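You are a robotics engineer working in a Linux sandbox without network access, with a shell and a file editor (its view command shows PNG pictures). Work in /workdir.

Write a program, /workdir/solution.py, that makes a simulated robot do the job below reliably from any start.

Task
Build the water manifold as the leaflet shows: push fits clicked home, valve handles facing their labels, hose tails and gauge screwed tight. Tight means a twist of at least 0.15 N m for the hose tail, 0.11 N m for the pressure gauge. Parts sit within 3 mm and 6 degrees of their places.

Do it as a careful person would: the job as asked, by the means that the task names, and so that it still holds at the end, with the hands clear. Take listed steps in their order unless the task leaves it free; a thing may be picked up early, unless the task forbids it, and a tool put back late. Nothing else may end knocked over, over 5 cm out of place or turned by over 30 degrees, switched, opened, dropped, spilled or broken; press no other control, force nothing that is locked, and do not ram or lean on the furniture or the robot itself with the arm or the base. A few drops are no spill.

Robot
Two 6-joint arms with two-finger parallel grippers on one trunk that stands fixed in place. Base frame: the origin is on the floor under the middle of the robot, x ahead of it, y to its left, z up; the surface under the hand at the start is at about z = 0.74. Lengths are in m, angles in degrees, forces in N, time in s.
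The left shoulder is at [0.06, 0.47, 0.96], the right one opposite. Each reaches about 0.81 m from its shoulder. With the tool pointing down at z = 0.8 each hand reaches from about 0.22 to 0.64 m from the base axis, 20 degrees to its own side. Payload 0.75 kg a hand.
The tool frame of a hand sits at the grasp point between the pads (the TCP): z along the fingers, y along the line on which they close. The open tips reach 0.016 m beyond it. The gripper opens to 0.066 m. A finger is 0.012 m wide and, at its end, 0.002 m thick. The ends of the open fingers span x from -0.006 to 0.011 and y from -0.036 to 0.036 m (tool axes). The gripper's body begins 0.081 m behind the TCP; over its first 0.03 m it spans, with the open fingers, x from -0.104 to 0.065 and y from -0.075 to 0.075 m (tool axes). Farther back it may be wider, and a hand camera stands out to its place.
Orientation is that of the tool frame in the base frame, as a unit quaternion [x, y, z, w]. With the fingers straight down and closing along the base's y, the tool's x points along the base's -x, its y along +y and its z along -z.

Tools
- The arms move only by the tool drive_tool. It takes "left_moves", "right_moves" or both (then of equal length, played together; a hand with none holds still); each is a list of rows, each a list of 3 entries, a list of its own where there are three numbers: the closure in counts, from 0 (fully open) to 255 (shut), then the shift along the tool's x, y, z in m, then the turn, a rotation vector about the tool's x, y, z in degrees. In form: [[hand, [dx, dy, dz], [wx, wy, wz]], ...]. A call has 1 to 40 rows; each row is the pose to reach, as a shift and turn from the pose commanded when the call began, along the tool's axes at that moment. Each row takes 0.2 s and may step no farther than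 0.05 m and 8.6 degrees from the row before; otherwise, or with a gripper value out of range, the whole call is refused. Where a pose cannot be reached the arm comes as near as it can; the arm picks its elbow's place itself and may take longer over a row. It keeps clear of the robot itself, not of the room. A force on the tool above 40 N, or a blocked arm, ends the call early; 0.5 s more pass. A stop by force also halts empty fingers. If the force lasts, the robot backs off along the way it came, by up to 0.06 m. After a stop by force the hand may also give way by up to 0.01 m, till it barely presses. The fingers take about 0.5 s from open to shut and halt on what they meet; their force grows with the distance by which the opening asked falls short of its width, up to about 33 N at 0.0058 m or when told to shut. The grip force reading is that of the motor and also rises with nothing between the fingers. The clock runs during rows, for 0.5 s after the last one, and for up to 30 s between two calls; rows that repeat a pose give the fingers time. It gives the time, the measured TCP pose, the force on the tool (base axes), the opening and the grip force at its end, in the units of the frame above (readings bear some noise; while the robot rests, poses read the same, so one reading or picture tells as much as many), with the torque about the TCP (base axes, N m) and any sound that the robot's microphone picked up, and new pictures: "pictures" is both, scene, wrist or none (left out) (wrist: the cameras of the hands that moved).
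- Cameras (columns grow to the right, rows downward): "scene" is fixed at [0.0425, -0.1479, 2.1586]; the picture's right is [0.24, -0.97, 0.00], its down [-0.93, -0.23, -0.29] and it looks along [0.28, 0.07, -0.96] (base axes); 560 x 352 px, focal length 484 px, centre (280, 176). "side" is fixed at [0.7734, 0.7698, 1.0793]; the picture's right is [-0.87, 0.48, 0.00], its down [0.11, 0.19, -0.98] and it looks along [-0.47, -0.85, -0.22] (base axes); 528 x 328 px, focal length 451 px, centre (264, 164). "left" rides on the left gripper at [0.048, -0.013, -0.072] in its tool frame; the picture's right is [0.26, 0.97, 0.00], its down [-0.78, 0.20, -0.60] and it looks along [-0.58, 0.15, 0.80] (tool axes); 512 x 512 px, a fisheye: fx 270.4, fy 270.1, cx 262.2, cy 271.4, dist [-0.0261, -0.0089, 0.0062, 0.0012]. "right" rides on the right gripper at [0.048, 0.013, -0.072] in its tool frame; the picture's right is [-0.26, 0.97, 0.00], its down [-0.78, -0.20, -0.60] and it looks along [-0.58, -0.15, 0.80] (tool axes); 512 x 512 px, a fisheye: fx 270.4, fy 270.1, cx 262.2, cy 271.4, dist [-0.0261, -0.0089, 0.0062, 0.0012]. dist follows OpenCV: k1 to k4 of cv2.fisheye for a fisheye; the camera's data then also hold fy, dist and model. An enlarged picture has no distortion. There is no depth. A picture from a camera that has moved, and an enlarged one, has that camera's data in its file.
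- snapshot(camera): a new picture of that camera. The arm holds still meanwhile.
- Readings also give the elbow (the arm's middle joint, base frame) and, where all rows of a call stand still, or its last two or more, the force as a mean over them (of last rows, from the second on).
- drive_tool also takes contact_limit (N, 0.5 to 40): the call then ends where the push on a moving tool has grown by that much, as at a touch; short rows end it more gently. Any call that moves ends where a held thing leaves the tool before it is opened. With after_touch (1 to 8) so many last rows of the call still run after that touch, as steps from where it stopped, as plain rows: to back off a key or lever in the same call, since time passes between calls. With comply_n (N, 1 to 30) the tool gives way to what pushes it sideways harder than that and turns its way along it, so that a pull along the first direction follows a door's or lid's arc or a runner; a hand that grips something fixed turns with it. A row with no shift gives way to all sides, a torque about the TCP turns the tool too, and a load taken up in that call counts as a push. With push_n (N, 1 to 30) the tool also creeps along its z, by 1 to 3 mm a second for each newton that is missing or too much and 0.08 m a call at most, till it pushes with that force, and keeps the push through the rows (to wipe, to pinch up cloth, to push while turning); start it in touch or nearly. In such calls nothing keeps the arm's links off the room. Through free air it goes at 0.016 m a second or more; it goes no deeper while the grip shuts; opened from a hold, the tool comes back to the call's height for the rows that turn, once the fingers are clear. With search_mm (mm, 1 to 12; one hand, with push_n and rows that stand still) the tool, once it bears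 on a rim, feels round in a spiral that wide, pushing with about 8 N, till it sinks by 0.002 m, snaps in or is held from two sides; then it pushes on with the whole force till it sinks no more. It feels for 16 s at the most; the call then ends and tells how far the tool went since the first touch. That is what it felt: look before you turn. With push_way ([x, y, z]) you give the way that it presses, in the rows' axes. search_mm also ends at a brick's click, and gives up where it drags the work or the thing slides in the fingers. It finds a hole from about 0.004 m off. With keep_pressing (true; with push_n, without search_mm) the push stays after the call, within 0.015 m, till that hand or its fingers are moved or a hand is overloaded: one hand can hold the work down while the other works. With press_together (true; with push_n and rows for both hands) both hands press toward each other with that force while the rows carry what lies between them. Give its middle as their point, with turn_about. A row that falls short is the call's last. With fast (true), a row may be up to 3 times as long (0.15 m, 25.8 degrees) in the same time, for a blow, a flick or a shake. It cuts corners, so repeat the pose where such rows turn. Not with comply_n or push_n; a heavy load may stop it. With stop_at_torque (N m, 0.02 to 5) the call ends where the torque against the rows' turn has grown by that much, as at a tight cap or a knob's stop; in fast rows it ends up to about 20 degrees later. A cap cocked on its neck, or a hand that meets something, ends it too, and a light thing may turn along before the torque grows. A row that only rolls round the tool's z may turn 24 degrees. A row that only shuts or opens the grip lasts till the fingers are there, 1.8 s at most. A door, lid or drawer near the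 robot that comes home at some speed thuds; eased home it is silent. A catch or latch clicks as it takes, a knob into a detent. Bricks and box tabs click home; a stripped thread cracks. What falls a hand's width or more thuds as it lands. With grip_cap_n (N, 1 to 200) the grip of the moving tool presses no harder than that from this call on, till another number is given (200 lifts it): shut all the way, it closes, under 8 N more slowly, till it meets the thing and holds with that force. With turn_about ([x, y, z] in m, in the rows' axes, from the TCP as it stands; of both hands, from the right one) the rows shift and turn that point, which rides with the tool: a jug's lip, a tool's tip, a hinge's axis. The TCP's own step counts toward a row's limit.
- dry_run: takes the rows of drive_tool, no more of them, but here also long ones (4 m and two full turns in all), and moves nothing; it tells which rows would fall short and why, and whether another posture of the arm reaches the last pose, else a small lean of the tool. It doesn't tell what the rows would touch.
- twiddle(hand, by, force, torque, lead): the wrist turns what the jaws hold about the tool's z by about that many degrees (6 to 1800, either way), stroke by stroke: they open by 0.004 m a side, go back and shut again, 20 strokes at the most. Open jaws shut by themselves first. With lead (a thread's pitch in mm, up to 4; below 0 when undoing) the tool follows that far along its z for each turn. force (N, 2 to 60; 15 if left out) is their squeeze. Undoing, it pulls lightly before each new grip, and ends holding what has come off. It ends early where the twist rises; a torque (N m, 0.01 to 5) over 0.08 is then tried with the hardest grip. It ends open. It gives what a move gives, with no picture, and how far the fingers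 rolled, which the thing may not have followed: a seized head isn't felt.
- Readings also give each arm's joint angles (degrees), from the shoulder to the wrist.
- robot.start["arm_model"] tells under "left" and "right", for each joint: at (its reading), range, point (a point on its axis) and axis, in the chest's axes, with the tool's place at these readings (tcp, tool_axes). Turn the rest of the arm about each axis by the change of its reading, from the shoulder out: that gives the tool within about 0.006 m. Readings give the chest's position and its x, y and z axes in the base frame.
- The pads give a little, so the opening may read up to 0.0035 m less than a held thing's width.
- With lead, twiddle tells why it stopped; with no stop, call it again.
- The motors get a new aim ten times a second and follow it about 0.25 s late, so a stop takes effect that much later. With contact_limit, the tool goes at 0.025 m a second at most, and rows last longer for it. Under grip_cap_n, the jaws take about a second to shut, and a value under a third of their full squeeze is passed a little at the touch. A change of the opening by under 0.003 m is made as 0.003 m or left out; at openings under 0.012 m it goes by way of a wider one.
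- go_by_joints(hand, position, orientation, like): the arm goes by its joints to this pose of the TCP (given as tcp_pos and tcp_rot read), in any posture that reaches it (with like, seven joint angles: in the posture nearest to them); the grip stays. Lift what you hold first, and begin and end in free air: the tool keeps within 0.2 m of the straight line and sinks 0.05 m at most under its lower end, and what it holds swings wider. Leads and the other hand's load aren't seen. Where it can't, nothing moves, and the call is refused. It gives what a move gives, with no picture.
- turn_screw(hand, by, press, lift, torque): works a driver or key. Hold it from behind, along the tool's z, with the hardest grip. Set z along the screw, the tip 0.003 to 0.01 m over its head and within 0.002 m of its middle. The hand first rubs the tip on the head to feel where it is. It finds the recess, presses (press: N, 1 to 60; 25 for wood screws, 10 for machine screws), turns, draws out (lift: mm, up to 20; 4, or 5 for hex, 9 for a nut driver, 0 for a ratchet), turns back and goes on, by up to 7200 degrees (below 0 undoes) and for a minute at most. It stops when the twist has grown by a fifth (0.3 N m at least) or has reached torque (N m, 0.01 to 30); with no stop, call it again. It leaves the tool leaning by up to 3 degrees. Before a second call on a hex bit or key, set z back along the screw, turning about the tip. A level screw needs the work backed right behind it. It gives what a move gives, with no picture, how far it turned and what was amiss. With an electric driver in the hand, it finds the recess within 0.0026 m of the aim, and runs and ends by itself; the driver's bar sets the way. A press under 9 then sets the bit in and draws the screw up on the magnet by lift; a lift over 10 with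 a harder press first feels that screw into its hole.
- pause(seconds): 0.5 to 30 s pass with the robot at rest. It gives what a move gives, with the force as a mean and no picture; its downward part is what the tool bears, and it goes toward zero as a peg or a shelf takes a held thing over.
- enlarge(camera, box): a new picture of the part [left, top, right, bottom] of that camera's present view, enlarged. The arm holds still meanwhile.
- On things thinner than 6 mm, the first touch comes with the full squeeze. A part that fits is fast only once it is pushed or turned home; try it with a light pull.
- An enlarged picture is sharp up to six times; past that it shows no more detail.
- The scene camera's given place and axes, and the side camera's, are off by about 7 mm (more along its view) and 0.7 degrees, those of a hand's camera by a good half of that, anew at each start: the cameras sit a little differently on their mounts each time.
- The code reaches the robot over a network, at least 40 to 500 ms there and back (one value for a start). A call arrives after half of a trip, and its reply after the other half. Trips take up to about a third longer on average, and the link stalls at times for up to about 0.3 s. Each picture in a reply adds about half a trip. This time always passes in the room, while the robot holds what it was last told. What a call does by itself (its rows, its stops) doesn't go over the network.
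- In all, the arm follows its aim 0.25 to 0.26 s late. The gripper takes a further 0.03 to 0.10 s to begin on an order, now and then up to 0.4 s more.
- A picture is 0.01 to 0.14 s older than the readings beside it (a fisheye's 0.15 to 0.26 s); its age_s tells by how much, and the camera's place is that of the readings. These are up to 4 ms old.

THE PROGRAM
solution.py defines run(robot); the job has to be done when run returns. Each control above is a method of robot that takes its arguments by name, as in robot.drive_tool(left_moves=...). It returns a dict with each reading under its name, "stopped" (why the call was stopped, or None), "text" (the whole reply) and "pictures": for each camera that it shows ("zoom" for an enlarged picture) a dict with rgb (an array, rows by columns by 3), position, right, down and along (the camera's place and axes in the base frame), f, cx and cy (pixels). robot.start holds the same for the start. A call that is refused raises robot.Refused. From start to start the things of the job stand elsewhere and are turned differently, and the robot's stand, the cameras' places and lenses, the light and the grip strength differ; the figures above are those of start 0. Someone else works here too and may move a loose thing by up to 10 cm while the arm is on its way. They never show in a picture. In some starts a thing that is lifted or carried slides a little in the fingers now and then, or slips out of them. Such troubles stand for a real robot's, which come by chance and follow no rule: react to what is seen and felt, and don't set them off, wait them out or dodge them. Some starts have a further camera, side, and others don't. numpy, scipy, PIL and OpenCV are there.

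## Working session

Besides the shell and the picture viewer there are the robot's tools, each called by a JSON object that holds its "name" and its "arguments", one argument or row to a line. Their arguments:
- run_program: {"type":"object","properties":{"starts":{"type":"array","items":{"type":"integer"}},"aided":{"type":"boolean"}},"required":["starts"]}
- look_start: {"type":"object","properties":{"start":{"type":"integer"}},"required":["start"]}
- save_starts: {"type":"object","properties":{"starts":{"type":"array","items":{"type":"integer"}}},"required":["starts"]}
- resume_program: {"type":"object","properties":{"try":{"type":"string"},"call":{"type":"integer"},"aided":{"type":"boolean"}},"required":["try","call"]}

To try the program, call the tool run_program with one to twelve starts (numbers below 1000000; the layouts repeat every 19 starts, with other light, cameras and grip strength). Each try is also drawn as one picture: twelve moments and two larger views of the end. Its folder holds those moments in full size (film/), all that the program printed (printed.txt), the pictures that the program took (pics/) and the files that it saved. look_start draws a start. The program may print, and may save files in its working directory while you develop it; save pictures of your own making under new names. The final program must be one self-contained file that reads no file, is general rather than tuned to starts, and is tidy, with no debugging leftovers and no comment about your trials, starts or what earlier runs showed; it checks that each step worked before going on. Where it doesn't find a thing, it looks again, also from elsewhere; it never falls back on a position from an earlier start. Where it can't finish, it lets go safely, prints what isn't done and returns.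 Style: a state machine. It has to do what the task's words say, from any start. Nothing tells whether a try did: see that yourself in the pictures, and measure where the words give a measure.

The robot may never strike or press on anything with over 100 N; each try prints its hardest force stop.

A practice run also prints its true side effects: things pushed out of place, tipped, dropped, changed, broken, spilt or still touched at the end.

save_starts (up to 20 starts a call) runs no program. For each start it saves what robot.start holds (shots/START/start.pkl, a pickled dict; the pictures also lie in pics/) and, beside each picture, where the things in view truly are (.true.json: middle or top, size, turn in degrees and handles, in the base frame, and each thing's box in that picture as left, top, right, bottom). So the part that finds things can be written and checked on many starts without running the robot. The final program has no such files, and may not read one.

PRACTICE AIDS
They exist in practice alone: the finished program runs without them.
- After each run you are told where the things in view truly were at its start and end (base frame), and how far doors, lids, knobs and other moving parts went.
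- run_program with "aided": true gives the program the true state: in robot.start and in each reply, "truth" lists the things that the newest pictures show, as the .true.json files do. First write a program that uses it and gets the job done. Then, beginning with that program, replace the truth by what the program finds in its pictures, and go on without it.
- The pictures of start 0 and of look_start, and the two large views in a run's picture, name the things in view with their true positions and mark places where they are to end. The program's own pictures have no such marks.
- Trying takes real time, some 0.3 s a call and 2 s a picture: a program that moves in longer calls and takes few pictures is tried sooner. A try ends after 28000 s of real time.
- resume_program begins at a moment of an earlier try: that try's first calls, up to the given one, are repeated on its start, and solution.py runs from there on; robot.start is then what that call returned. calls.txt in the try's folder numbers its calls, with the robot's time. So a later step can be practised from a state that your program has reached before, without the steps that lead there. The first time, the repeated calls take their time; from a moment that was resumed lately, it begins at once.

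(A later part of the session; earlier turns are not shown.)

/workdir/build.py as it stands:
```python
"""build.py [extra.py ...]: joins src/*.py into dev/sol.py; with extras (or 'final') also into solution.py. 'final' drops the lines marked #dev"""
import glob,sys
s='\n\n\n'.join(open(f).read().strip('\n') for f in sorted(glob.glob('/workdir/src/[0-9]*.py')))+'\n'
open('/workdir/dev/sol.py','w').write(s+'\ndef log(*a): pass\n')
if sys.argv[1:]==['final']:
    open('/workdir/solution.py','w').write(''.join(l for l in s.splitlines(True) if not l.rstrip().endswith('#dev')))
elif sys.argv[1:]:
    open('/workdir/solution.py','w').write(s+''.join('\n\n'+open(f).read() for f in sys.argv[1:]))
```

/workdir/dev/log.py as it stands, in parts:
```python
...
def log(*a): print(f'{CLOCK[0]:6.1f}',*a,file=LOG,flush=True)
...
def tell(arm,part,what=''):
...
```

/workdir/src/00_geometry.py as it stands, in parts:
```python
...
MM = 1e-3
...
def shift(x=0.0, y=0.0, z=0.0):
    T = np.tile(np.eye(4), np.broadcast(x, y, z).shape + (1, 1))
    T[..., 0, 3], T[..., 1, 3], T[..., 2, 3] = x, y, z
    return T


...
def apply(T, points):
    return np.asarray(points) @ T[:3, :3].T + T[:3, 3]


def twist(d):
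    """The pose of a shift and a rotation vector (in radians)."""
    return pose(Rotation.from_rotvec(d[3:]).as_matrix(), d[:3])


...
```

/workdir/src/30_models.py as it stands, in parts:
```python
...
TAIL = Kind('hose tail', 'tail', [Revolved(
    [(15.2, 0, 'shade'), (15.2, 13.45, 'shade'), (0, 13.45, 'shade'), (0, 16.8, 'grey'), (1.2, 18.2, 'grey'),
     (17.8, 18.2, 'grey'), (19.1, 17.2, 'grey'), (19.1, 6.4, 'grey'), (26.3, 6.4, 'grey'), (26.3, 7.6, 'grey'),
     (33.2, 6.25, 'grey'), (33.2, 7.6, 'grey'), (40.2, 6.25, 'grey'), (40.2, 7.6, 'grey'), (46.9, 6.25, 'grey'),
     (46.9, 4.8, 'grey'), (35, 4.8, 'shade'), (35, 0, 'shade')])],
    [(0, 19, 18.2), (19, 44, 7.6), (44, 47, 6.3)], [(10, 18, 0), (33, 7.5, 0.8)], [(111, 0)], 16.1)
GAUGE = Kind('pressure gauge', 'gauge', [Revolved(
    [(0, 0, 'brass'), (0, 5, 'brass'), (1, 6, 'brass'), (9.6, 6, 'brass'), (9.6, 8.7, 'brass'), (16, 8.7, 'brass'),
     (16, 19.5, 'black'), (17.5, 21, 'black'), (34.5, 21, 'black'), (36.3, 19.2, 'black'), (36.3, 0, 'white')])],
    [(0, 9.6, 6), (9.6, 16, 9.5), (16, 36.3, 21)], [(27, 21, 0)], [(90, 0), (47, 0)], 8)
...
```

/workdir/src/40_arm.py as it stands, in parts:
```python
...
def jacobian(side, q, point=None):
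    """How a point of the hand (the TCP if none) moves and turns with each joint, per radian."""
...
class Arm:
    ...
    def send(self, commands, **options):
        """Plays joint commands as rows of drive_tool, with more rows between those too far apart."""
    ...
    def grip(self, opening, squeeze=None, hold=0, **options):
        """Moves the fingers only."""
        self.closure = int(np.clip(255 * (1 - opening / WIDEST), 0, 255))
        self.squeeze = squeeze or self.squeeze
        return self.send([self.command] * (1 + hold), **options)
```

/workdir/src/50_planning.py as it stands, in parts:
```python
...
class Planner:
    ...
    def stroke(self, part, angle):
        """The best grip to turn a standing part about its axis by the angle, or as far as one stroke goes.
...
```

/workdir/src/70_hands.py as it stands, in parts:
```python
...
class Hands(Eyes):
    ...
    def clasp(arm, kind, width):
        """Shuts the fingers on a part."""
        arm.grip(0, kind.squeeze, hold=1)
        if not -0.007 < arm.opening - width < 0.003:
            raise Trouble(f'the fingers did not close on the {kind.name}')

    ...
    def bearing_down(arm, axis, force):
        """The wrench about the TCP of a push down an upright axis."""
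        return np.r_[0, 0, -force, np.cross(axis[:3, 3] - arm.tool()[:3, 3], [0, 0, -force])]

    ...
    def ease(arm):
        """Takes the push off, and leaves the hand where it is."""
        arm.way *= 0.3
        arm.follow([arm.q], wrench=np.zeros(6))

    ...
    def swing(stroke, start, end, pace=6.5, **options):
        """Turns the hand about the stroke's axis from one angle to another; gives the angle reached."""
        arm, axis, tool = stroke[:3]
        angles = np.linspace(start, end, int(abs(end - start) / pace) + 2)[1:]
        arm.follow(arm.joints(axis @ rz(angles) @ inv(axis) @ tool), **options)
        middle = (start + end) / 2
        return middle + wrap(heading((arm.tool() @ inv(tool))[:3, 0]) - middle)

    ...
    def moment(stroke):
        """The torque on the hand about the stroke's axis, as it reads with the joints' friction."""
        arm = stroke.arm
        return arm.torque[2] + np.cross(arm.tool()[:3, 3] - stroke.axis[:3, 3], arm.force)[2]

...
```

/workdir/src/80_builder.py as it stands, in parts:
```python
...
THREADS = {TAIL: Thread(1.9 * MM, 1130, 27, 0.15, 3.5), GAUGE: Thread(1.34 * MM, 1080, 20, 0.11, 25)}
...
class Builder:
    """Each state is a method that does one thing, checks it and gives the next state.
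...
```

```bash
cd /workdir && grep -E "EXP|loaded|STOP|reach miss|Trace|Error" runs/036_start3046/log.txt | sed -E 's/\| washer \[[^]]*\] y-?[0-9]+ t[0-9]+//; s/mine.*//; s/ +/ /g' | cut -c1-200
```

```text
1453.6 reach miss [-0.7 -0.6 -1.1] lean 0.0 [27. 35. 65. -2. 78. 98.]
1485.4 truth loaded | valve [ 4. 129. 130.] y-10 t1 | tail [ 12. 128. 177.] y152 t1 
1488.7 EXP 2 [ 3. -3. -0.] -12.3 [0.15 0.19 0.18 0.08 0.19 0.2 0.18 0.15 0.16] mean 0.161 base 0.017 0.009 idle -0.005
1523.2 truth loaded | valve [ 5. 131. 130.] y-22 t0 | tail [ 13. 128. 177.] y140 t0 
1526.5 EXP 27 [-4. 2. 18.] -11.6 [0.23 0.3 0.32 0.31 0.29 0.24 0.29 0.31 0.29] mean 0.289 base 0.018 0.025 idle -0.018
1558.6 truth loaded | valve [ 5. 132. 130.] y-35 t0 | tail [ 12. 128. 177.] y127 t0 
1562.0 EXP 2 [-5. 1. 5.] -12.5 [0.22 0.24 0.22 0.21 0.2 0.23 0.24 0.2 0.22] mean 0.216 base 0.007 0.026 idle -0.011
1596.6 truth loaded | valve [ 7. 134. 130.] y-47 t0 | tail [ 13. 128. 177.] y115 t0 
1599.9 EXP 27 [ 3. -2. 13.] -12.2 [0.18 0.23 0.21 0.28 0.25 0.25 0.27 0.3 0.21] mean 0.26 base -0.003 0.033 idle -0.027
1632.0 truth loaded | valve [ 8. 135. 130.] y-57 t0 | tail [ 13. 128. 177.] y105 t0 
1635.5 EXP 9 [-3. 0. 5.] -12.3 [0.18 0.2 0.2 0.2 0.19 0.26 0.21 0.2 0.21] mean 0.212 base 0.009 0.025 idle -0.018
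1669.4 truth loaded | valve [ 9. 135. 130.] y-66 t0 | tail [ 12. 127. 177.] y97 t0 
1672.7 EXP 36 [ 1. -1. 14.] -12.0 [0.16 0.27 0.23 0.18 0.24 0.24 0.24 0.2 0.23] mean 0.221 base 0.016 0.02 idle -0.008
1704.6 truth loaded | valve [ 11. 135. 132.] y-77 t0 | tail [ 13. 128. 178.] y84 t0 
1708.0 EXP 2 [-5. 2. -5.] -12.5 [0.18 0.12 0.16 0.12 0.16 0.18 0.17 0.19 0.18] mean 0.167 base 0.021 0.015 idle -0.005
1742.4 truth loaded | valve [ 12. 135. 130.] y-86 t0 | tail [ 12. 127. 177.] y75 t0 
1745.7 EXP 27 [2. 1. 9.] -11.7 [0.15 0.14 0.2 0.19 0.21 0.24 0.21 0.19 0.23] mean 0.214 base -0.013 0.019 idle -0.007
```

```bash
cd /workdir && cat > dev/exp_twist.py <<'EOF'
def true_wrench(stroke):
    arm=stroke.arm; R=arm.board[:3,:3]
    torques=jacobian(arm.side,arm.q).T@np.r_[R@arm.force,R@arm.torque]
    return np.linalg.solve(jacobian(arm.side,arm.q+arm.offsets,apply(arm.board,stroke.axis[:3,3]+[0,0,0.01])).T,torques)
def probe(b,force,n,what):
    H,st,slot=b.hands,b.stroke,b.slot; arm=st.arm
    if force: H.clasp(arm,slot.kind,st.width)
    s=st
    for share in (0.5,1) if force>10 else ():
        s=s._replace(tool=shift(z=-0.5*MM)@s.tool); H.swing(s,0,0,hold=1,wrench=H.bearing_down(arm,s.axis,share*force))
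    out=[]; a=0
    for k in range(n):
        t=H.swing(s,a,a-1.5,pace=0.75,wrench=H.bearing_down(arm,s.axis,force)); a-=1.5
        out.append(np.r_[H.moment(s),true_wrench(s)])
        if arm.reply['stopped']: break
    out=np.array(out); m=out[2:].mean(0)
    if force:
        slot.turned-=t; arm.send([arm.command],pictures='wrist'); tell(arm,slot.part,'loaded'); H.ease(arm); arm.grip(st.opening,200,hold=1)
    H.swing(st,a,0)
    log('EXP',what,force,f'raw {m[0]:.3f} true {m[6]:.3f} sd {out[2:,6].std():.3f} F',m[1:4].round(),'M',m[4:6].round(2),out[:,6].round(2))
def screw(b):
    slot=b.slot
    if slot.kind is GAUGE: return b.finish
    free=THREADS[TAIL].turn-60-slot.turned
    if free>5: b.twist(free,force=9,stop_at_torque=0.14); return b.screw
    for force in (0,2,27,40): probe(b,force,7,'free')
    for _ in range(3):
        if b.twist(40,force=9,pace=1.2,stop_at_torque=0.1)>0.11: break
    for force in (2,27,40): probe(b,force,8,'seat')
    slot.proofs=[0.3,0.3]
    return b.check_tight
Builder.screw=screw
EOF
python build.py dev/log.py dev/exp_twist.py; cp runs/032_start3053/ck10.pkl dev/ck_3053_10.pkl; cp runs/032_start3042/ck10.pkl dev/ck_3042_10.pkl; grep "CHECKPOINT 10" runs/032_start3042/log.txt; echo "/workdir/dev/ck_3053_10.pkl 13" > dev/RESUME
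```

```text
 478.4 CHECKPOINT 10 call 333
```

{"name": "resume_program", "arguments": {
  "try": "032_start3053",
  "call": 399,
  "aided": true
}}

```text
start 3053: the program ran to its end; ended at 1638 s after 612 calls; force stops 0; side effects: none; picture: runs/037_start3053/film.png
truly, at the start (base frame, m): strainer washer middle [0.411, -0.163, 0.761], turned -179.0 degrees; strainer washer middle [0.398, -0.351, 0.761], turned 53.0 degrees; strainer washer middle [0.669, -0.157, 0.751], turned -106.0 degrees; short riser pipe middle [0.342, -0.017, 0.764], turned -107.0 degrees; red valve middle [0.588, 0.404, 0.768], turned 151.0 degrees; hose tail middle [0.699, 0.186, 0.755], turned -101.0 degrees; medium riser pipe middle [0.347, 0.086, 0.764], turned -84.0 degrees; blue valve middle [0.483, 0.402, 0.768], turned 156.0 degrees; hose tail middle [0.368, 0.122, 0.767], turned -105.0 degrees; long riser pipe middle [0.398, 0.217, 0.765], turned 18.0 degrees; yellow valve middle [0.427, 0.29, 0.772], turned 116.0 degrees; hose tail middle [0.596, -0.196, 0.767], turned -143.0 degrees; gauge adaptor middle [0.337, -0.141, 0.768], turned 9.0 degrees; pressure gauge middle [0.505, -0.386, 0.77], turned -42.0 degrees; manifold pipe middle [0.515, 0.01, 0.786], turned -90.0 degrees; manifold work board middle [0.495, 0.01, 0.752], turned -90.0 degrees
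truly, at the end (base frame, m): strainer washer middle [0.524, 0.135, 0.901], turned -153.0 degrees; strainer washer middle [0.525, 0.052, 0.918], turned -32.0 degrees; strainer washer middle [0.525, -0.033, 0.936], turned 173.0 degrees; short riser pipe middle [0.526, 0.137, 0.829], turned -170.0 degrees; red valve middle [0.517, 0.137, 0.87], turned -91.0 degrees; hose tail middle [0.524, 0.136, 0.917], turned -16.0 degrees; medium riser pipe middle [0.526, 0.052, 0.838], turned -165.0 degrees; blue valve middle [0.517, 0.052, 0.887], turned -90.0 degrees; hose tail middle [0.525, 0.052, 0.934], turned 96.0 degrees; long riser pipe middle [0.526, -0.033, 0.847], turned -137.0 degrees; yellow valve middle [0.517, -0.033, 0.906], turned -90.0 degrees; hose tail middle [0.525, -0.034, 0.952], turned 110.0 degrees; gauge adaptor middle [0.526, -0.118, 0.824], turned -59.0 degrees; pressure gauge middle [0.504, -0.386, 0.77], turned -42.0 degrees
hose tail on the yellow valve: tight, with a twist of about 0.30 N m
hose tail on the blue valve: tight, with a twist of about 0.30 N m
hose tail on the red valve: tight, with a twist of about 0.30 N m
Not done: pressure gauge
```

```bash
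cd /workdir && grep -E "EXP|STOP|TROUB|Trace|Error|stroke (l|r)" runs/037_start3053/log.txt | sed -E 's/\. +/ /g; s/ +/ /g' | cut -c1-200; grep -A6 "take_thread" runs/037_start3053/log.txt | grep "reach miss"
```

```text
 673.8 stroke right width 0.036000000000000004 angle -90.0
 831.0 EXP free 0 raw 0.086 true 0.077 sd 0.021 F [ 8 5 -0.] M [-0 0.18] [0.07 0.05 0.08 0.07 0.12 0.07 0.06]
 845.9 EXP free 2 raw 0.090 true 0.096 sd 0.015 F [6 4 2.] M [0.07 0.24] [0.13 0.1 0.07 0.09 0.11 0.09 0.11]
 862.6 EXP free 27 raw 0.080 true 0.148 sd 0.015 F [ 5 4 14.] M [0.12 0.29] [0.16 0.14 0.13 0.13 0.16 0.14 0.17]
 879.7 EXP free 40 raw 0.125 true 0.210 sd 0.020 F [ 7 6 17.] M [0.12 0.23] [0.17 0.18 0.19 0.22 0.21 0.19 0.24]
 915.2 EXP seat 2 raw 0.232 true 0.238 sd 0.019 F [11 9 1.] M [0.05 0.14] [0.25 0.21 0.25 0.22 0.24 0.21 0.27 0.23]
 933.5 EXP seat 27 raw 0.280 true 0.342 sd 0.025 F [ 7 4 13.] M [0.04 0.22] [0.24 0.19 0.31 0.33 0.36 0.32 0.39 0.34]
 951.9 EXP seat 40 raw 0.236 true 0.317 sd 0.039 F [ 6 3 17.] M [0.05 0.25] [0.16 0.32 0.37 0.34 0.29 0.32 0.25 0.33]
 972.0 stroke right width 0.039 angle 18.5
1033.4 stroke left width 0.036000000000000004 angle -105.0
1178.0 EXP free 0 raw 0.108 true 0.081 sd 0.014 F [ 5 -7 -1.] M [0.08 0.05] [0.09 0.07 0.08 0.07 0.1 0.1 0.06]
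1192.7 EXP free 2 raw 0.122 true 0.108 sd 0.026 F [ 3 -5 1.] M [ 0.17 -0.02] [0.07 0.09 0.08 0.1 0.1 0.16 0.1 ]
1209.8 EXP free 27 raw 0.107 true 0.121 sd 0.020 F [ 2 -2 15.] M [0.32 0 ] [0.08 0.09 0.08 0.13 0.14 0.13 0.12]
1227.1 EXP free 40 raw 0.084 true 0.091 sd 0.011 F [ 5 -5 16.] M [ 0.14 -0.12] [0.02 0.11 0.11 0.08 0.08 0.1 0.09]
1259.3 EXP seat 2 raw 0.233 true 0.214 sd 0.015 F [ 5 -6 2.] M [0.2 0.02] [0.21 0.22 0.23 0.24 0.21 0.2 0.2 0.21]
1277.5 EXP seat 27 raw 0.260 true 0.267 sd 0.026 F [ 4 -5 13.] M [ 0.18 -0.07] [0.15 0.29 0.28 0.24 0.26 0.29 0.24 0.31]
1296.3 EXP seat 40 raw 0.242 true 0.256 sd 0.013 F [ 4 -4 17.] M [ 0.19 -0.06] [0.2 0.24 0.24 0.27 0.24 0.25 0.28 0.26]
1311.7 stroke left width 0.039 angle 24.9
1370.1 stroke left width 0.036000000000000004 angle -135.0
1494.2 EXP free 0 raw 0.059 true 0.048 sd 0.035 F [ 5 -5 -1.] M [0.09 0.04] [0.07 0.09 0.1 0.01 0.05 0.01 0.07]
1509.5 EXP free 2 raw 0.081 true 0.073 sd 0.024 F [ 5 -4 0.] M [0.18 0.03] [0.04 0.04 0.06 0.06 0.06 0.12 0.06]
1526.3 EXP free 27 raw 0.070 true 0.088 sd 0.023 F [ 3 -3 14.] M [0.3 0.01] [0.08 0.1 0.08 0.11 0.06 0.12 0.07]
1543.4 EXP free 40 raw 0.056 true 0.068 sd 0.016 F [ 8 -6 12.] M [ 0.04 -0.18] [0.05 0.09 0.07 0.04 0.07 0.08 0.08]
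1573.1 EXP seat 2 raw 0.203 true 0.195 sd 0.015 F [ 5 -5 0.] M [0.18 0.03] [0.22 0.17 0.18 0.18 0.21 0.18 0.21 0.21]
1592.0 EXP seat 27 raw 0.258 true 0.276 sd 0.017 F [ 3 -3 14.] M [0.27 0.06] [0.13 0.16 0.26 0.3 0.28 0.27 0.25 0.29]
1610.8 EXP seat 40 raw 0.233 true 0.255 sd 0.019 F [ 5 -4 16.] M [ 0.17 -0.06] [0.21 0.21 0.23 0.27 0.27 0.28 0.24 0.24]
1626.5 stroke left width 0.039 angle 28.1
 673.8    reach miss [-1.8  1.1  1. ] lean 40.0 [ 32.  47.  45.  38.  68. -65.]
1033.4    reach miss [-0.1  2.  -0.6] lean 40.0 [ 53.  50.  43. -39.  74.  80.]
1370.1    reach miss [0.1 0.9 1.2] lean 30.0 [ 45.  40.  61. -31.  71.  84.]
```

```bash
cd /workdir && ls && ls src && diff -r src src_v34 && echo same && wc -l final_v1.py && cat dev/RESUME 2>/dev/null; cat build.py
```

```text
build.py
dev
final_v1.py
pics
runs
shots
solution.py
src
src_pair
src_v32
src_v34
start0
00_geometry.py
10_shapes.py
20_fitting.py
30_models.py
40_arm.py
50_planning.py
60_survey.py
70_hands.py
80_builder.py
same
2492 final_v1.py
/workdir/dev/ck_3053_10.pkl 13
"""build.py [extra.py ...]: joins src/*.py into dev/sol.py; with extras (or 'final') also into solution.py. 'final' drops the lines marked #dev"""
import glob,sys
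s='\n\n\n'.join(open(f).read().strip('\n') for f in sorted(glob.glob('/workdir/src/[0-9]*.py')))+'\n'
open('/workdir/dev/sol.py','w').write(s+'\ndef log(*a): pass\n')
if sys.argv[1:]==['final']:
    open('/workdir/solution.py','w').write(''.join(l for l in s.splitlines(True) if not l.rstrip().endswith('#dev')))
elif sys.argv[1:]:
    open('/workdir/solution.py','w').write(s+''.join('\n\n'+open(f).read() for f in sys.argv[1:]))
```

```bash
cd /workdir && cat src/80_builder.py
```

```text
# -------------------------------------------------------------------------- the state machine
# A thread's pitch and its turn to the seat; the push, the twist and the stroke that make it tight.
Thread = collections.namedtuple('Thread', 'pitch turn force tight proof')
THREADS = {TAIL: Thread(1.9 * MM, 1130, 27, 0.15, 3.5), GAUGE: Thread(1.34 * MM, 1080, 20, 0.11, 25)}
SEATED = 0.07           # a twist over this shows that the thread no longer runs free
TWIST_MARGIN = 0.025    # for the scatter in a measured twist
PUSHES = (6, 12, 18, 24, 28, 32, 35, 38)
HANDLE_LEAD = 2         # a valve is set this far ahead, since screwing its hose tail on drags it back
HANDLE_PLAY = 5         # and it is set anew before it has been dragged back this far
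THREAD_DRAG = 0.003     # the share of a free thread's turn that the valve may follow
WASHER_DROP = 6 * MM    # a washer's seat lies so deep that the fingers let it go this far above
MOST_TROUBLES, MOST_PICKS, MOST_PROOFS = 12, 16, 20     # for one place in the manifold


class Slot:
    """A place in the manifold and its part: where that ends (goal), where the hand brings it (target),
    and where it stands before it is screwed down (perch)."""

    def __init__(self, kind, below=None, socket=0):
        self.kind, self.below = kind, below
        top = below.goal @ shift(z=below.kind.length) if below else shift(*np.array([SOCKET_X, socket, SOCKET_TOP]) * MM)
        self.goal = top @ shift(z=-kind.seat)
        self.target = self.goal @ shift(z=WASHER_DROP * (kind is WASHER)) @ rz(HANDLE_LEAD * (kind in VALVES))
        thread = THREADS.get(kind)
        self.perch = shift(z=thread.pitch * thread.turn / 360 if thread else 0) @ self.goal
        self.part, self.done = None, False
        self.visited = False        # whether a part has been handled here since the last look
        self.idle = []              # the twist read in the empty swings of a screwing hand: its joints' friction
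        self.proofs = []            # the twist that each tightening stroke has put on the part
        self.turned = self.troubles = self.picks = self.tries = 0

    @property
    def name(self):
        return self.kind.name + (f' on the {self.valve.kind.name}' if self.valve and self.valve is not self else '')

    @property
    def valve(self):
        return self if self.kind in VALVES else self.below and self.below.valve

    @property
    def is_seated(self):
        return bool(self.proofs) and self.proofs[-1] > SEATED

    @property
    def is_tight(self):
        """Whether two of the last strokes were tight by a margin, or four were tight at all."""
        excess = np.sort(self.proofs[-6:]) - THREADS[self.kind].tight
        return excess[-2:].sum() >= 2 * TWIST_MARGIN and (excess >= 0).sum() >= 2 or (excess >= 0).sum() >= 4

    @property
    def is_overturned(self):
        """Whether the part has been screwed on for longer than it can take to get it tight."""
        return self.turned > THREADS[self.kind].turn + 400 or len(self.proofs) > MOST_PROOFS

    def holds(self, part):
        return part.kind is self.kind and norm(part.middle - apply(self.goal, self.kind.middle)) < 0.025


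def leaflet_steps():
    """The slots, grouped by the steps of the leaflet."""
    risers = [Slot(kind, socket=y) for kind, y in zip(RISERS + [ADAPTOR], SOCKET_Y)]
    valves = [Slot(kind, riser) for kind, riser in zip(VALVES, risers)]
    washers = [Slot(WASHER, valve) for valve in valves]
    tails = [Slot(TAIL, washer) for washer in reversed(washers)]
    return [risers, valves, washers, tails, [Slot(GAUGE, risers[-1])]]


class Builder:
    """Each state is a method that does one thing, checks it and gives the next state.

    A state that goes wrong raises Trouble, which leads to the state recover."""

    def __init__(self, robot):
        self.robot = robot
        self.arms = [Arm(robot, side, shift(0.5, 0, TABLE_HEIGHT)) for side in SHOULDER]
        self.plan = Planner(self.arms)
        self.hands = Hands(robot, self.plan)
        self.steps = leaflet_steps()
        self.slots = [slot for step in self.steps for slot in step]
        self.slot, self.leg = self.slots[0], None
        self.arm = None             # the arm that stands before the slot
        self.stroke = None          # the grip to screw with
        self.leeway = np.inf        # how much farther it may drag the valve below along
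        self.leaflet = None         # the leaflet's pose
        self.sightings = {}         # the board's pose in the frame of each fixed camera
        self.vetted = set()         # loose parts that can still be taken when their turn comes

    def run(self):
        state = self.start
        while state:
            log('##', state.__name__, self.slot.name)  #dev
            try:
                state = state()
            except (Trouble, self.robot.Refused, ValueError, IndexError) as trouble:
                print(f'{self.slot.name}: {trouble}')
                log('TROUBLE', trouble if isinstance(trouble, Trouble) else traceback.format_exc())  #dev
                self.slot.troubles += 1
                state = self.recover if self.slot.troubles < MOST_TROUBLES + 3 else None
        undone = [slot.name for slot in self.slots if not slot.done]
        print('Not done: ' + ', '.join(undone) if undone else 'The manifold is built.')

    def loose(self):
        return [part for part in self.plan.parts if part.state == 'loose']

    def missing(self):
        """The kinds of the parts whose whereabouts are not known, one entry for each."""
        counts = collections.Counter(slot.kind for slot in self.slots)
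        return list((counts - collections.Counter(part.kind for part in self.plan.parts)).elements())

    # ------------------------------------------------------------------------ finding things
    def start(self):
        for arm in self.arms:
            arm.go(PARKED)
        return self.survey

    def survey(self):
        """Finds the board, the leaflet and the loose parts with a fixed camera."""
        self.hands.park(*self.arms)
        for camera in (name for name in ('scene', 'side') if name in self.robot.start['pictures']):
            view = View(self.robot.snapshot(camera=camera)['pictures'][camera])
            seen = find_board(view)
            if seen is not None:
                break
        else:
            raise Trouble('the board is not seen')
        sharp = stitched_view(self.robot, camera, view, seen)
        seen = refine([sharp], BOARD, seen, spread(2, 0.2), [(TABLE, seen)], pitch=6).T
        self.follow_board(camera, level_board(view, seen))
        evidence = Evidence(sharp, seen, [(self.hands.fixed() + TRIM, seen)] + self.hands.scenery(seen, *self.loose()))
        self.leaflet = evidence.leaflet()
        self.plan.leaflet = [box((0, 30), (-215, 215), (-10, 305)).moved(self.leaflet)]
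        self.take_stock(evidence, self.loose(), self.plan.mirages)
        log('survey', len(self.plan.parts), 'missing', [kind.name for kind in self.missing()])  #dev
        return self.calibrate if any(arm.mount is None for arm in self.arms) else self.choose

    def take_stock(self, evidence, doubted, mirages=()):
        """Forgets those of the doubted parts that should show and do not, and finds what is missing."""
        evidence.explain([cuboid(*LEAFLET, 'paper')], self.leaflet)
        for part in doubted:
            if part.is_aloft or evidence.hides(part.kind, part.T) > 0.35 or evidence.cover(part.kind, part.T) > 0.4:
                evidence.explain(part.solids, part.T)
            else:
                self.plan.parts.remove(part)
        self.plan.parts += evidence.parts(self.missing(), mirages)

    def follow_board(self, camera, board):
        """Lets the arms know where the board is, or how it has slid since this camera last saw it."""
        slide = inv(self.sightings.get(camera, board)) @ board
        log('board', board[:2, 3].round(3), show(slide))  #dev
        for arm in self.arms:
            arm.board = arm.board @ slide if self.sightings else board
            arm.cov[6:, 6:] += np.diag(untwist(slide) ** 2)
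        self.sightings[camera] = board

    def calibrate(self):
        """Each arm looks at the board from three sides."""
        for arm, side in zip(self.arms, (1, -1)):
            for target, azimuth, lean in (((-0.07, 0.18, 0.02), -20, 15), ((0.01, 0.08, 0.06), -10, 45),
                                          ((-0.03, 0.15, 0.02), -70, 30)):
                self.hands.go_and_look([arm], np.multiply(target, (1, side, 1)), azimuth * side, lean, 0.16)
            log('calibrated', arm.side, arm.offsets.round(2))  #dev
            if arm.mount is None:
                raise Trouble(f'the {arm.side} hand cannot look at the board')
        return self.choose

    def search(self):
        """Looks over the board through the hands' cameras for a part that the fixed camera does not show."""
        spots = list(itertools.product((0.11, -0.13), (0.12, -0.12, 0.35, -0.35)))
        for x, y in spots[::-1 if self.slot.troubles % 2 else 1]:
            arm, view = self.hands.go_and_look(self.arms, (x, y, 0.02), 0, 10, 0.2)
            if arm:
                near = [part for part in self.loose() if np.abs(part.middle[:2] - (x, y)).max() < 0.13]
                self.take_stock(self.hands.evidence(arm, view, *near), near)
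                if any(part.kind is self.slot.kind for part in self.loose()):
                    return self.choose
        self.slot.troubles += 3
        raise Trouble('it is nowhere to be seen')

    def look_in_place(self):
        """Looks whether a part that was last handled at its place has stayed there."""
        slot, part = self.slot, Part(self.slot.kind, self.slot.perch)
        self.plan.parts = [p for p in self.plan.parts if p.state != 'loose' or not slot.holds(p)]
        self.arm, _ = self.hands.go_and_look(self.arms, part.middle, 0, 50, 0.08)
        T, sure = self.hands.see_standing(self.arm, part, slot.goal) if self.arm else (None, False)
        slot.visited = False
        if sure:
            self.plan.parts.append(part)
            if slot.kind is WASHER or slot.kind in THREADS:
                slot.part, part.state = part, 'laid'
                return self.check_fit
            part.T = T
        return self.choose

    # ------------------------------------------------------------------------------ deciding
    def choose(self):
        """Picks the next place in the leaflet's order, and the next leg of a part's way to it."""
        step = next((step for step in self.steps if not all(slot.done for slot in step)), [])
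        slots = [slot for slot in step if not slot.done and slot.troubles < MOST_TROUBLES and slot.picks < MOST_PICKS]
        if not slots:
            return self.finish
        self.slot = slot = min(slots, key=lambda slot: slot.troubles // 3)
        self.arm = None
        if slot.part:
            return self.check_fit
        strays = [part for part in self.loose() if slot.holds(part)]
        if slot.visited and (strays or slot.kind in self.missing()):
            return self.look_in_place
        parts = strays or [part for part in self.loose() if part.kind is slot.kind and not part.is_aloft]
        parts.sort(key=lambda part: norm(part.middle - slot.goal[:3, 3]))
        if not parts:
            return self.search
        self.leg = self.early_leg() or self.next_leg(parts) or self.clearing_leg(parts)
        if not self.leg:
            self.plan.parts.remove(parts[0])
            raise Trouble('there is no way to take it')
        log('== leg', self.leg.part.kind.name, round(self.leg.cost, 1), self.leg.arm.side, self.leg.place is slot.target, (self.leg.part.middle * 1000).round(), (self.leg.place[:3, 3] * 1000).round())  #dev
        return self.pick

    def next_leg(self, parts):
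        legs = []
        for part in parts:
            legs.append(self.plan.route(part, self.slot.target))
            if legs[-1].cost < 5:
                break
        best = min(legs, key=lambda leg: leg.cost)
        return best if best.arm else None

    def last_slot(self, kind):
        return [slot for slot in self.slots if slot.kind is kind and not slot.part][-1]

    def early_leg(self):
        """Moves a part out from where the growing manifold would shut it in."""
        for part in self.loose():
            if part not in self.vetted and part.kind is not self.slot.kind:
                self.vetted.add(part)
                slot = self.last_slot(part.kind)
                later = [b.moved(s.goal) for s in self.slots[:self.slots.index(slot)] if not s.part for b in s.kind.blocks]
                now = self.plan.obstacles(part)
                then = self.plan.least_pick_cost(part, now + later)
                if then > 4.5 and then > self.plan.least_pick_cost(part, now) + 1.5:
                    leg = self.plan.route(part, slot.target, later=later)
                    if leg.arm:
                        self.vetted.remove(part)
                        return leg
        return None

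    def clearing_leg(self, parts):
        """Moves another loose part out of the way of one that is wanted."""
        for part in parts:
            near = sorted((p for p in self.loose() if p is not part and norm(p.middle - part.middle) < 0.2),
                          key=lambda p: norm(p.middle - part.middle))
            zone = [drum(0, 25, 90).moved(shift(*part.middle[:2]))]
            for spared in [[p] for p in near] + [near] * (len(near) > 1):
                if self.plan.route(part, self.slot.target, spared).arm:
                    for other in spared:
                        leg = self.plan.route(other, self.last_slot(other.kind).target, later=zone)
                        if leg.arm:
                            return leg
        return None

    # ------------------------------------------------------------------------- moving a part
    def pick(self):
        _, part, self.arm, place = self.leg
        self.slot.picks += 1
        self.slot.visited |= self.slot.holds(part)
        if not self.hands.pick(self.arm, part, place, place is self.slot.target):
            return self.choose
        if place is not self.slot.target:
            return self.set_down
        return self.drop_in if part.kind is WASHER else self.fit

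    def set_down(self):
        self.hands.set_down(self.arm, self.leg.place)
        return self.choose

    def fit(self):
        """Pushes the held part home till it snaps, or stands it on its thread."""
        hands, arm, slot, kind, part = self.hands, self.arm, self.slot, self.slot.kind, self.leg.part
        thread, carrier = THREADS.get(kind), (slot.valve if kind is TAIL else slot.below)
        for nudge in (0, 1.5 * MM, -1.5 * MM):
            place, aside, opening = hands.offer(arm, slot.target, kind.seat, carrier and carrier.part)
            mouth = shift(*aside + nudge * unit(place[:2, 3] - arm.camera()[:2, 3])) @ place
            slot.visited = True
            hands.enter(arm, mouth, kind.seat, 0.003 if kind is GAUGE else 0.007)
            arm.heard = ''
            for force in PUSHES if thread is None else (2, 4, 6):
                inside = hands.height(arm, place) < kind.seat - 0.004
                if 'snap' in arm.heard or (force > 24 and not inside):
                    break
                hands.push(arm, place if inside else mouth, force)
            hands.ease(arm)
            height = hands.height(arm, place)
            state(arm, hands, place, 'eased')  #dev
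            if 'snap' in arm.heard if thread is None else height < kind.seat - 2.5 * MM:
                slot.part, slot.turned, slot.proofs = part, 0, []
                hands.let_go(arm, opening, 'laid' if thread else 'fast', upright_to(arm.tool() @ hands.in_hand, slot.perch))
                return self.check_fit
            arm.line(lifted(place) @ inv(hands.in_hand), pace=0.004)
            if kind is RISERS[0] and height < 0.004:        # its band is so near its middle that its ends look alike
                hands.in_hand, part.tried = kind.reversed(hands.in_hand), True
                raise Trouble('it does not snap in with this end')
        raise Trouble('it does not go home')

    def drop_in(self):
        """Lets the held washer go in the valve's mouth, with the fingers just clear of the rim."""
        hands, arm, slot = self.hands, self.arm, self.slot
        height = min(WASHER_DROP + np.array([-1.5, 0, 1.5, 3]) * MM, key=lambda h: h / MM + self.plan.placing(
            arm, hands.held, hands.in_hand, hands.width, shift(z=h) @ slot.goal, True)[0])
        place, aside, opening = hands.offer(arm, shift(z=height) @ slot.goal, WASHER.seat - height, slot.below.part)
        slot.visited = True
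        hands.enter(arm, shift(*aside) @ place, WASHER.seat - height, WASHER.seat - height)
        arm.settle(hands.in_hand[:3, 3], place[:3, 3] + np.r_[aside, 0], 0.8 * MM, 3)
        state(arm, hands, shift(*aside) @ place, 'dropping')  #dev
        slot.part = hands.held
        hands.let_go(arm, opening, 'laid', slot.goal)
        return self.check_fit

    def check_fit(self):
        """Makes sure by a picture that the part stands in its place, and leads on to what it still needs."""
        slot, part = self.slot, self.slot.part
        T, slot.visited = self.inspect(), False
        if T is None and part.state == 'fast' and slot.troubles % 3 < 2:
            raise Trouble('it is not seen in its place')
        off = np.inf if T is None else norm(apply(T, part.kind.middle) - part.middle)
        if off > 0.006 or angle_between(T[:3, 2], [0, 0, 1]) > 10:
            slot.part, part.state = None, 'loose'
            if T is None:
                self.plan.parts.remove(part)
            else:
                part.T = T
            raise Trouble('it does not sit in its place')
        part.T = upright_to(T, part.T)
        if slot.kind in VALVES:
            return self.turn_valve
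        if slot.kind in THREADS:
            return self.take_thread
        slot.done = True
        return self.choose

    def inspect(self):
        """Measures the slot's part from where the arm is and, if in doubt, from in front; gives its pose or None."""
        slot, part = self.slot, self.slot.part
        T, sure = self.hands.see_standing(self.arm, part, slot.goal) if self.arm else (None, False)
        if T is not None and not part.kind.is_round and not sure:
            angle = heading(T[:3, 0])
            sure = abs(angle) > 20 and abs(wrap(angle - heading(part.T[:3, 0]))) < 15
        if T is None or not (sure or part.kind.is_round):
            arm, _ = self.hands.go_and_look(self.arms, part.middle, 25 * (slot.troubles % 3 - 1) * bool(slot.troubles), 50, 0.08)
            T = self.hands.see_standing(arm, part, slot.goal)[0] if arm else T
        return T

    # ---------------------------------------------------------------------------- turning it
    def turn_valve(self):
        """Turns a valve on its riser, unless its handle was just seen to face its label."""
        slot, part = self.slot, self.slot.part
        final = all(other.done for other in self.slots if other.valve is slot and other.kind is TAIL)
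        angle = wrap(HANDLE_LEAD * (not final) - heading(part.T[:3, 0]))
        if abs(angle) < (min(2.5 + slot.tries / 2, 5) if final else min(2 + slot.tries / 4, 3)):
            slot.done, slot.tries = True, 0
            return self.choose
        slot.tries += 1
        if slot.tries % 8 == 0:
            raise Trouble('its handle does not face its label')
        stroke = self.hands.take_standing(part, angle)
        part.T, self.arm = part.T @ rz(self.hands.wrench_on(stroke, part.kind, stroke.angle, 2)[0]), stroke.arm
        self.hands.withdraw(stroke.arm, stroke.opening)
        return self.check_fit

    def take_thread(self):
        """Puts a hand around the part that stands on its thread; valves that it may turn are looked at afterwards."""
        slot = self.slot
        self.stroke = self.hands.take_standing(slot.part, -THREADS[slot.kind].turn)
        for valve in [slot.valve] if slot.valve else self.steps[1]:
            valve.done = False
        self.arm = self.stroke.arm
        self.leeway = HANDLE_PLAY + heading(slot.valve.part.T[:3, 0]) if slot.valve else np.inf
        return self.tighten if slot.is_seated else self.screw

    def screw(self):
        """Makes a quick stroke, as long as the thread runs free."""
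        free = THREADS[self.slot.kind].turn - 20 - self.slot.turned
        if free < 5 or np.isinf(self.twist(free, force=9, stop_at_torque=0.14)):
            return self.seat
        return self.screw

    def seat(self):
        """Makes a slow stroke, till the part meets its seat.

        Bearing down on the part keeps the push fit below it from turning along."""
        if self.slot.is_overturned or self.leeway < 1:
            return self.check_tight
        twist = self.twist(40, force=THREADS[self.slot.kind].force, pace=1.2, stop_at_torque=0.1)
        if twist < 0.11:
            return self.screw
        self.leeway -= 1
        return self.tighten

    def tighten(self):
        """Makes a short stroke and measures its twist, till the strokes have shown that the part is tight."""
        slot, thread = self.slot, THREADS[self.slot.kind]
        if slot.is_tight or slot.is_overturned or self.leeway < thread.proof:
            return self.check_tight
        misses = sum(SEATED < twist < thread.tight + TWIST_MARGIN for twist in slot.proofs[-6:])
        angle = min(thread.proof + misses, self.leeway)
        slot.proofs.append(self.twist(angle, force=thread.force, pace=angle / 8, stop_at_torque=0.5))
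        self.leeway -= angle * slot.is_seated
        return self.tighten if slot.is_seated or slot.is_tight else self.screw

    def twist(self, angle, **options):
        """Screws the part on by up to that angle and swings the open hand back.

        Gives the twist on the part at the stroke's end, or infinity if its rise stopped the stroke."""
        slot, part, stroke = self.slot, self.slot.part, self.stroke
        turned, reading = self.hands.wrench_on(stroke, part.kind, max(stroke.angle, -angle), **options)
        slot.turned -= turned
        sunk = shift(z=max(turned / 360 * THREADS[part.kind].pitch, slot.goal[2, 3] - part.T[2, 3]))
        part.T, self.stroke = sunk @ part.T, stroke._replace(axis=sunk @ stroke.axis, tool=sunk @ stroke.tool)
        self.hands.swing(self.stroke, turned, 0)
        if turned < -2:
            slot.idle.append(self.hands.moment(stroke))
        self.leeway -= THREAD_DRAG * abs(turned)
        twist = reading + np.median(slot.idle or [-0.07])
        log(f'  twist {twist:.3f} idle {self.hands.moment(stroke):.3f} total {slot.turned:.0f} leeway {self.leeway:.1f}')  #dev
        if 'truth' in self.robot.start and slot.turned > 1050:  #dev
            stroke.arm.send([stroke.arm.command], pictures='wrist')  #dev
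            tell(stroke.arm, part, f'total {slot.turned:.0f}')  #dev
        return twist

    def check_tight(self):
        """Makes sure that the part has gone down its thread, and that it is tight or can still get so."""
        slot, part, thread = self.slot, self.slot.part, THREADS[self.slot.kind]
        self.hands.withdraw(self.arm, self.stroke.opening)
        T = self.inspect()
        if T is None:
            raise Trouble('it is not seen in its place')
        if T[2, 3] - slot.goal[2, 3] > 0.8 * thread.pitch * thread.turn / 360:
            slot.turned, slot.proofs, part.T = 0, [], upright_to(part.T, slot.perch)
            raise Trouble('its thread does not take')
        if slot.is_tight:
            print(f'{slot.name}: tight, with a twist of about {np.sort(slot.proofs[-6:])[-2]:.2f} N m')
            part.T, part.state, slot.done = slot.goal, 'fast', True
        elif slot.is_overturned:
            slot.turned, slot.proofs = thread.turn, []
            raise Trouble('it does not get tight')
        return self.choose

    # ------------------------------------------------------------------- trouble, and the end
    def recover(self):
        """Puts a held part back and frees the hand, so that everything can be looked at anew."""
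        hands = self.hands
        self.plan.regret()
        self.slot.idle = []
        for arm in (arm for arm in self.arms if np.abs(arm.q - PARKED).max() > 5):
            part = hands.held
            if part and arm.opening > hands.width / 2:
                try:
                    hands.put_back(arm)
                    continue
                except Trouble as trouble:
                    print(f'The {part.kind.name} could not be put back: {trouble}')
            if hands.held:
                hands.held = None
                self.plan.parts.remove(part)
            arm.grip(min(arm.opening + 0.008, WIDEST), 200, hold=1)
            if clearance(arm.tool()[None], arm.opening, SUPPORTS + self.plan.obstacles())[0] < 0.015:
                away = backed_off(arm.tool())
                if np.isfinite(joint_cost(arm.joints(away))):
                    arm.line(away, pace=0.014)
        return self.survey if self.slot.troubles <= MOST_TROUBLES else self.choose

    def finish(self):
        self.hands.park(*self.arms)


def run(robot):
    Builder(robot).run()
```

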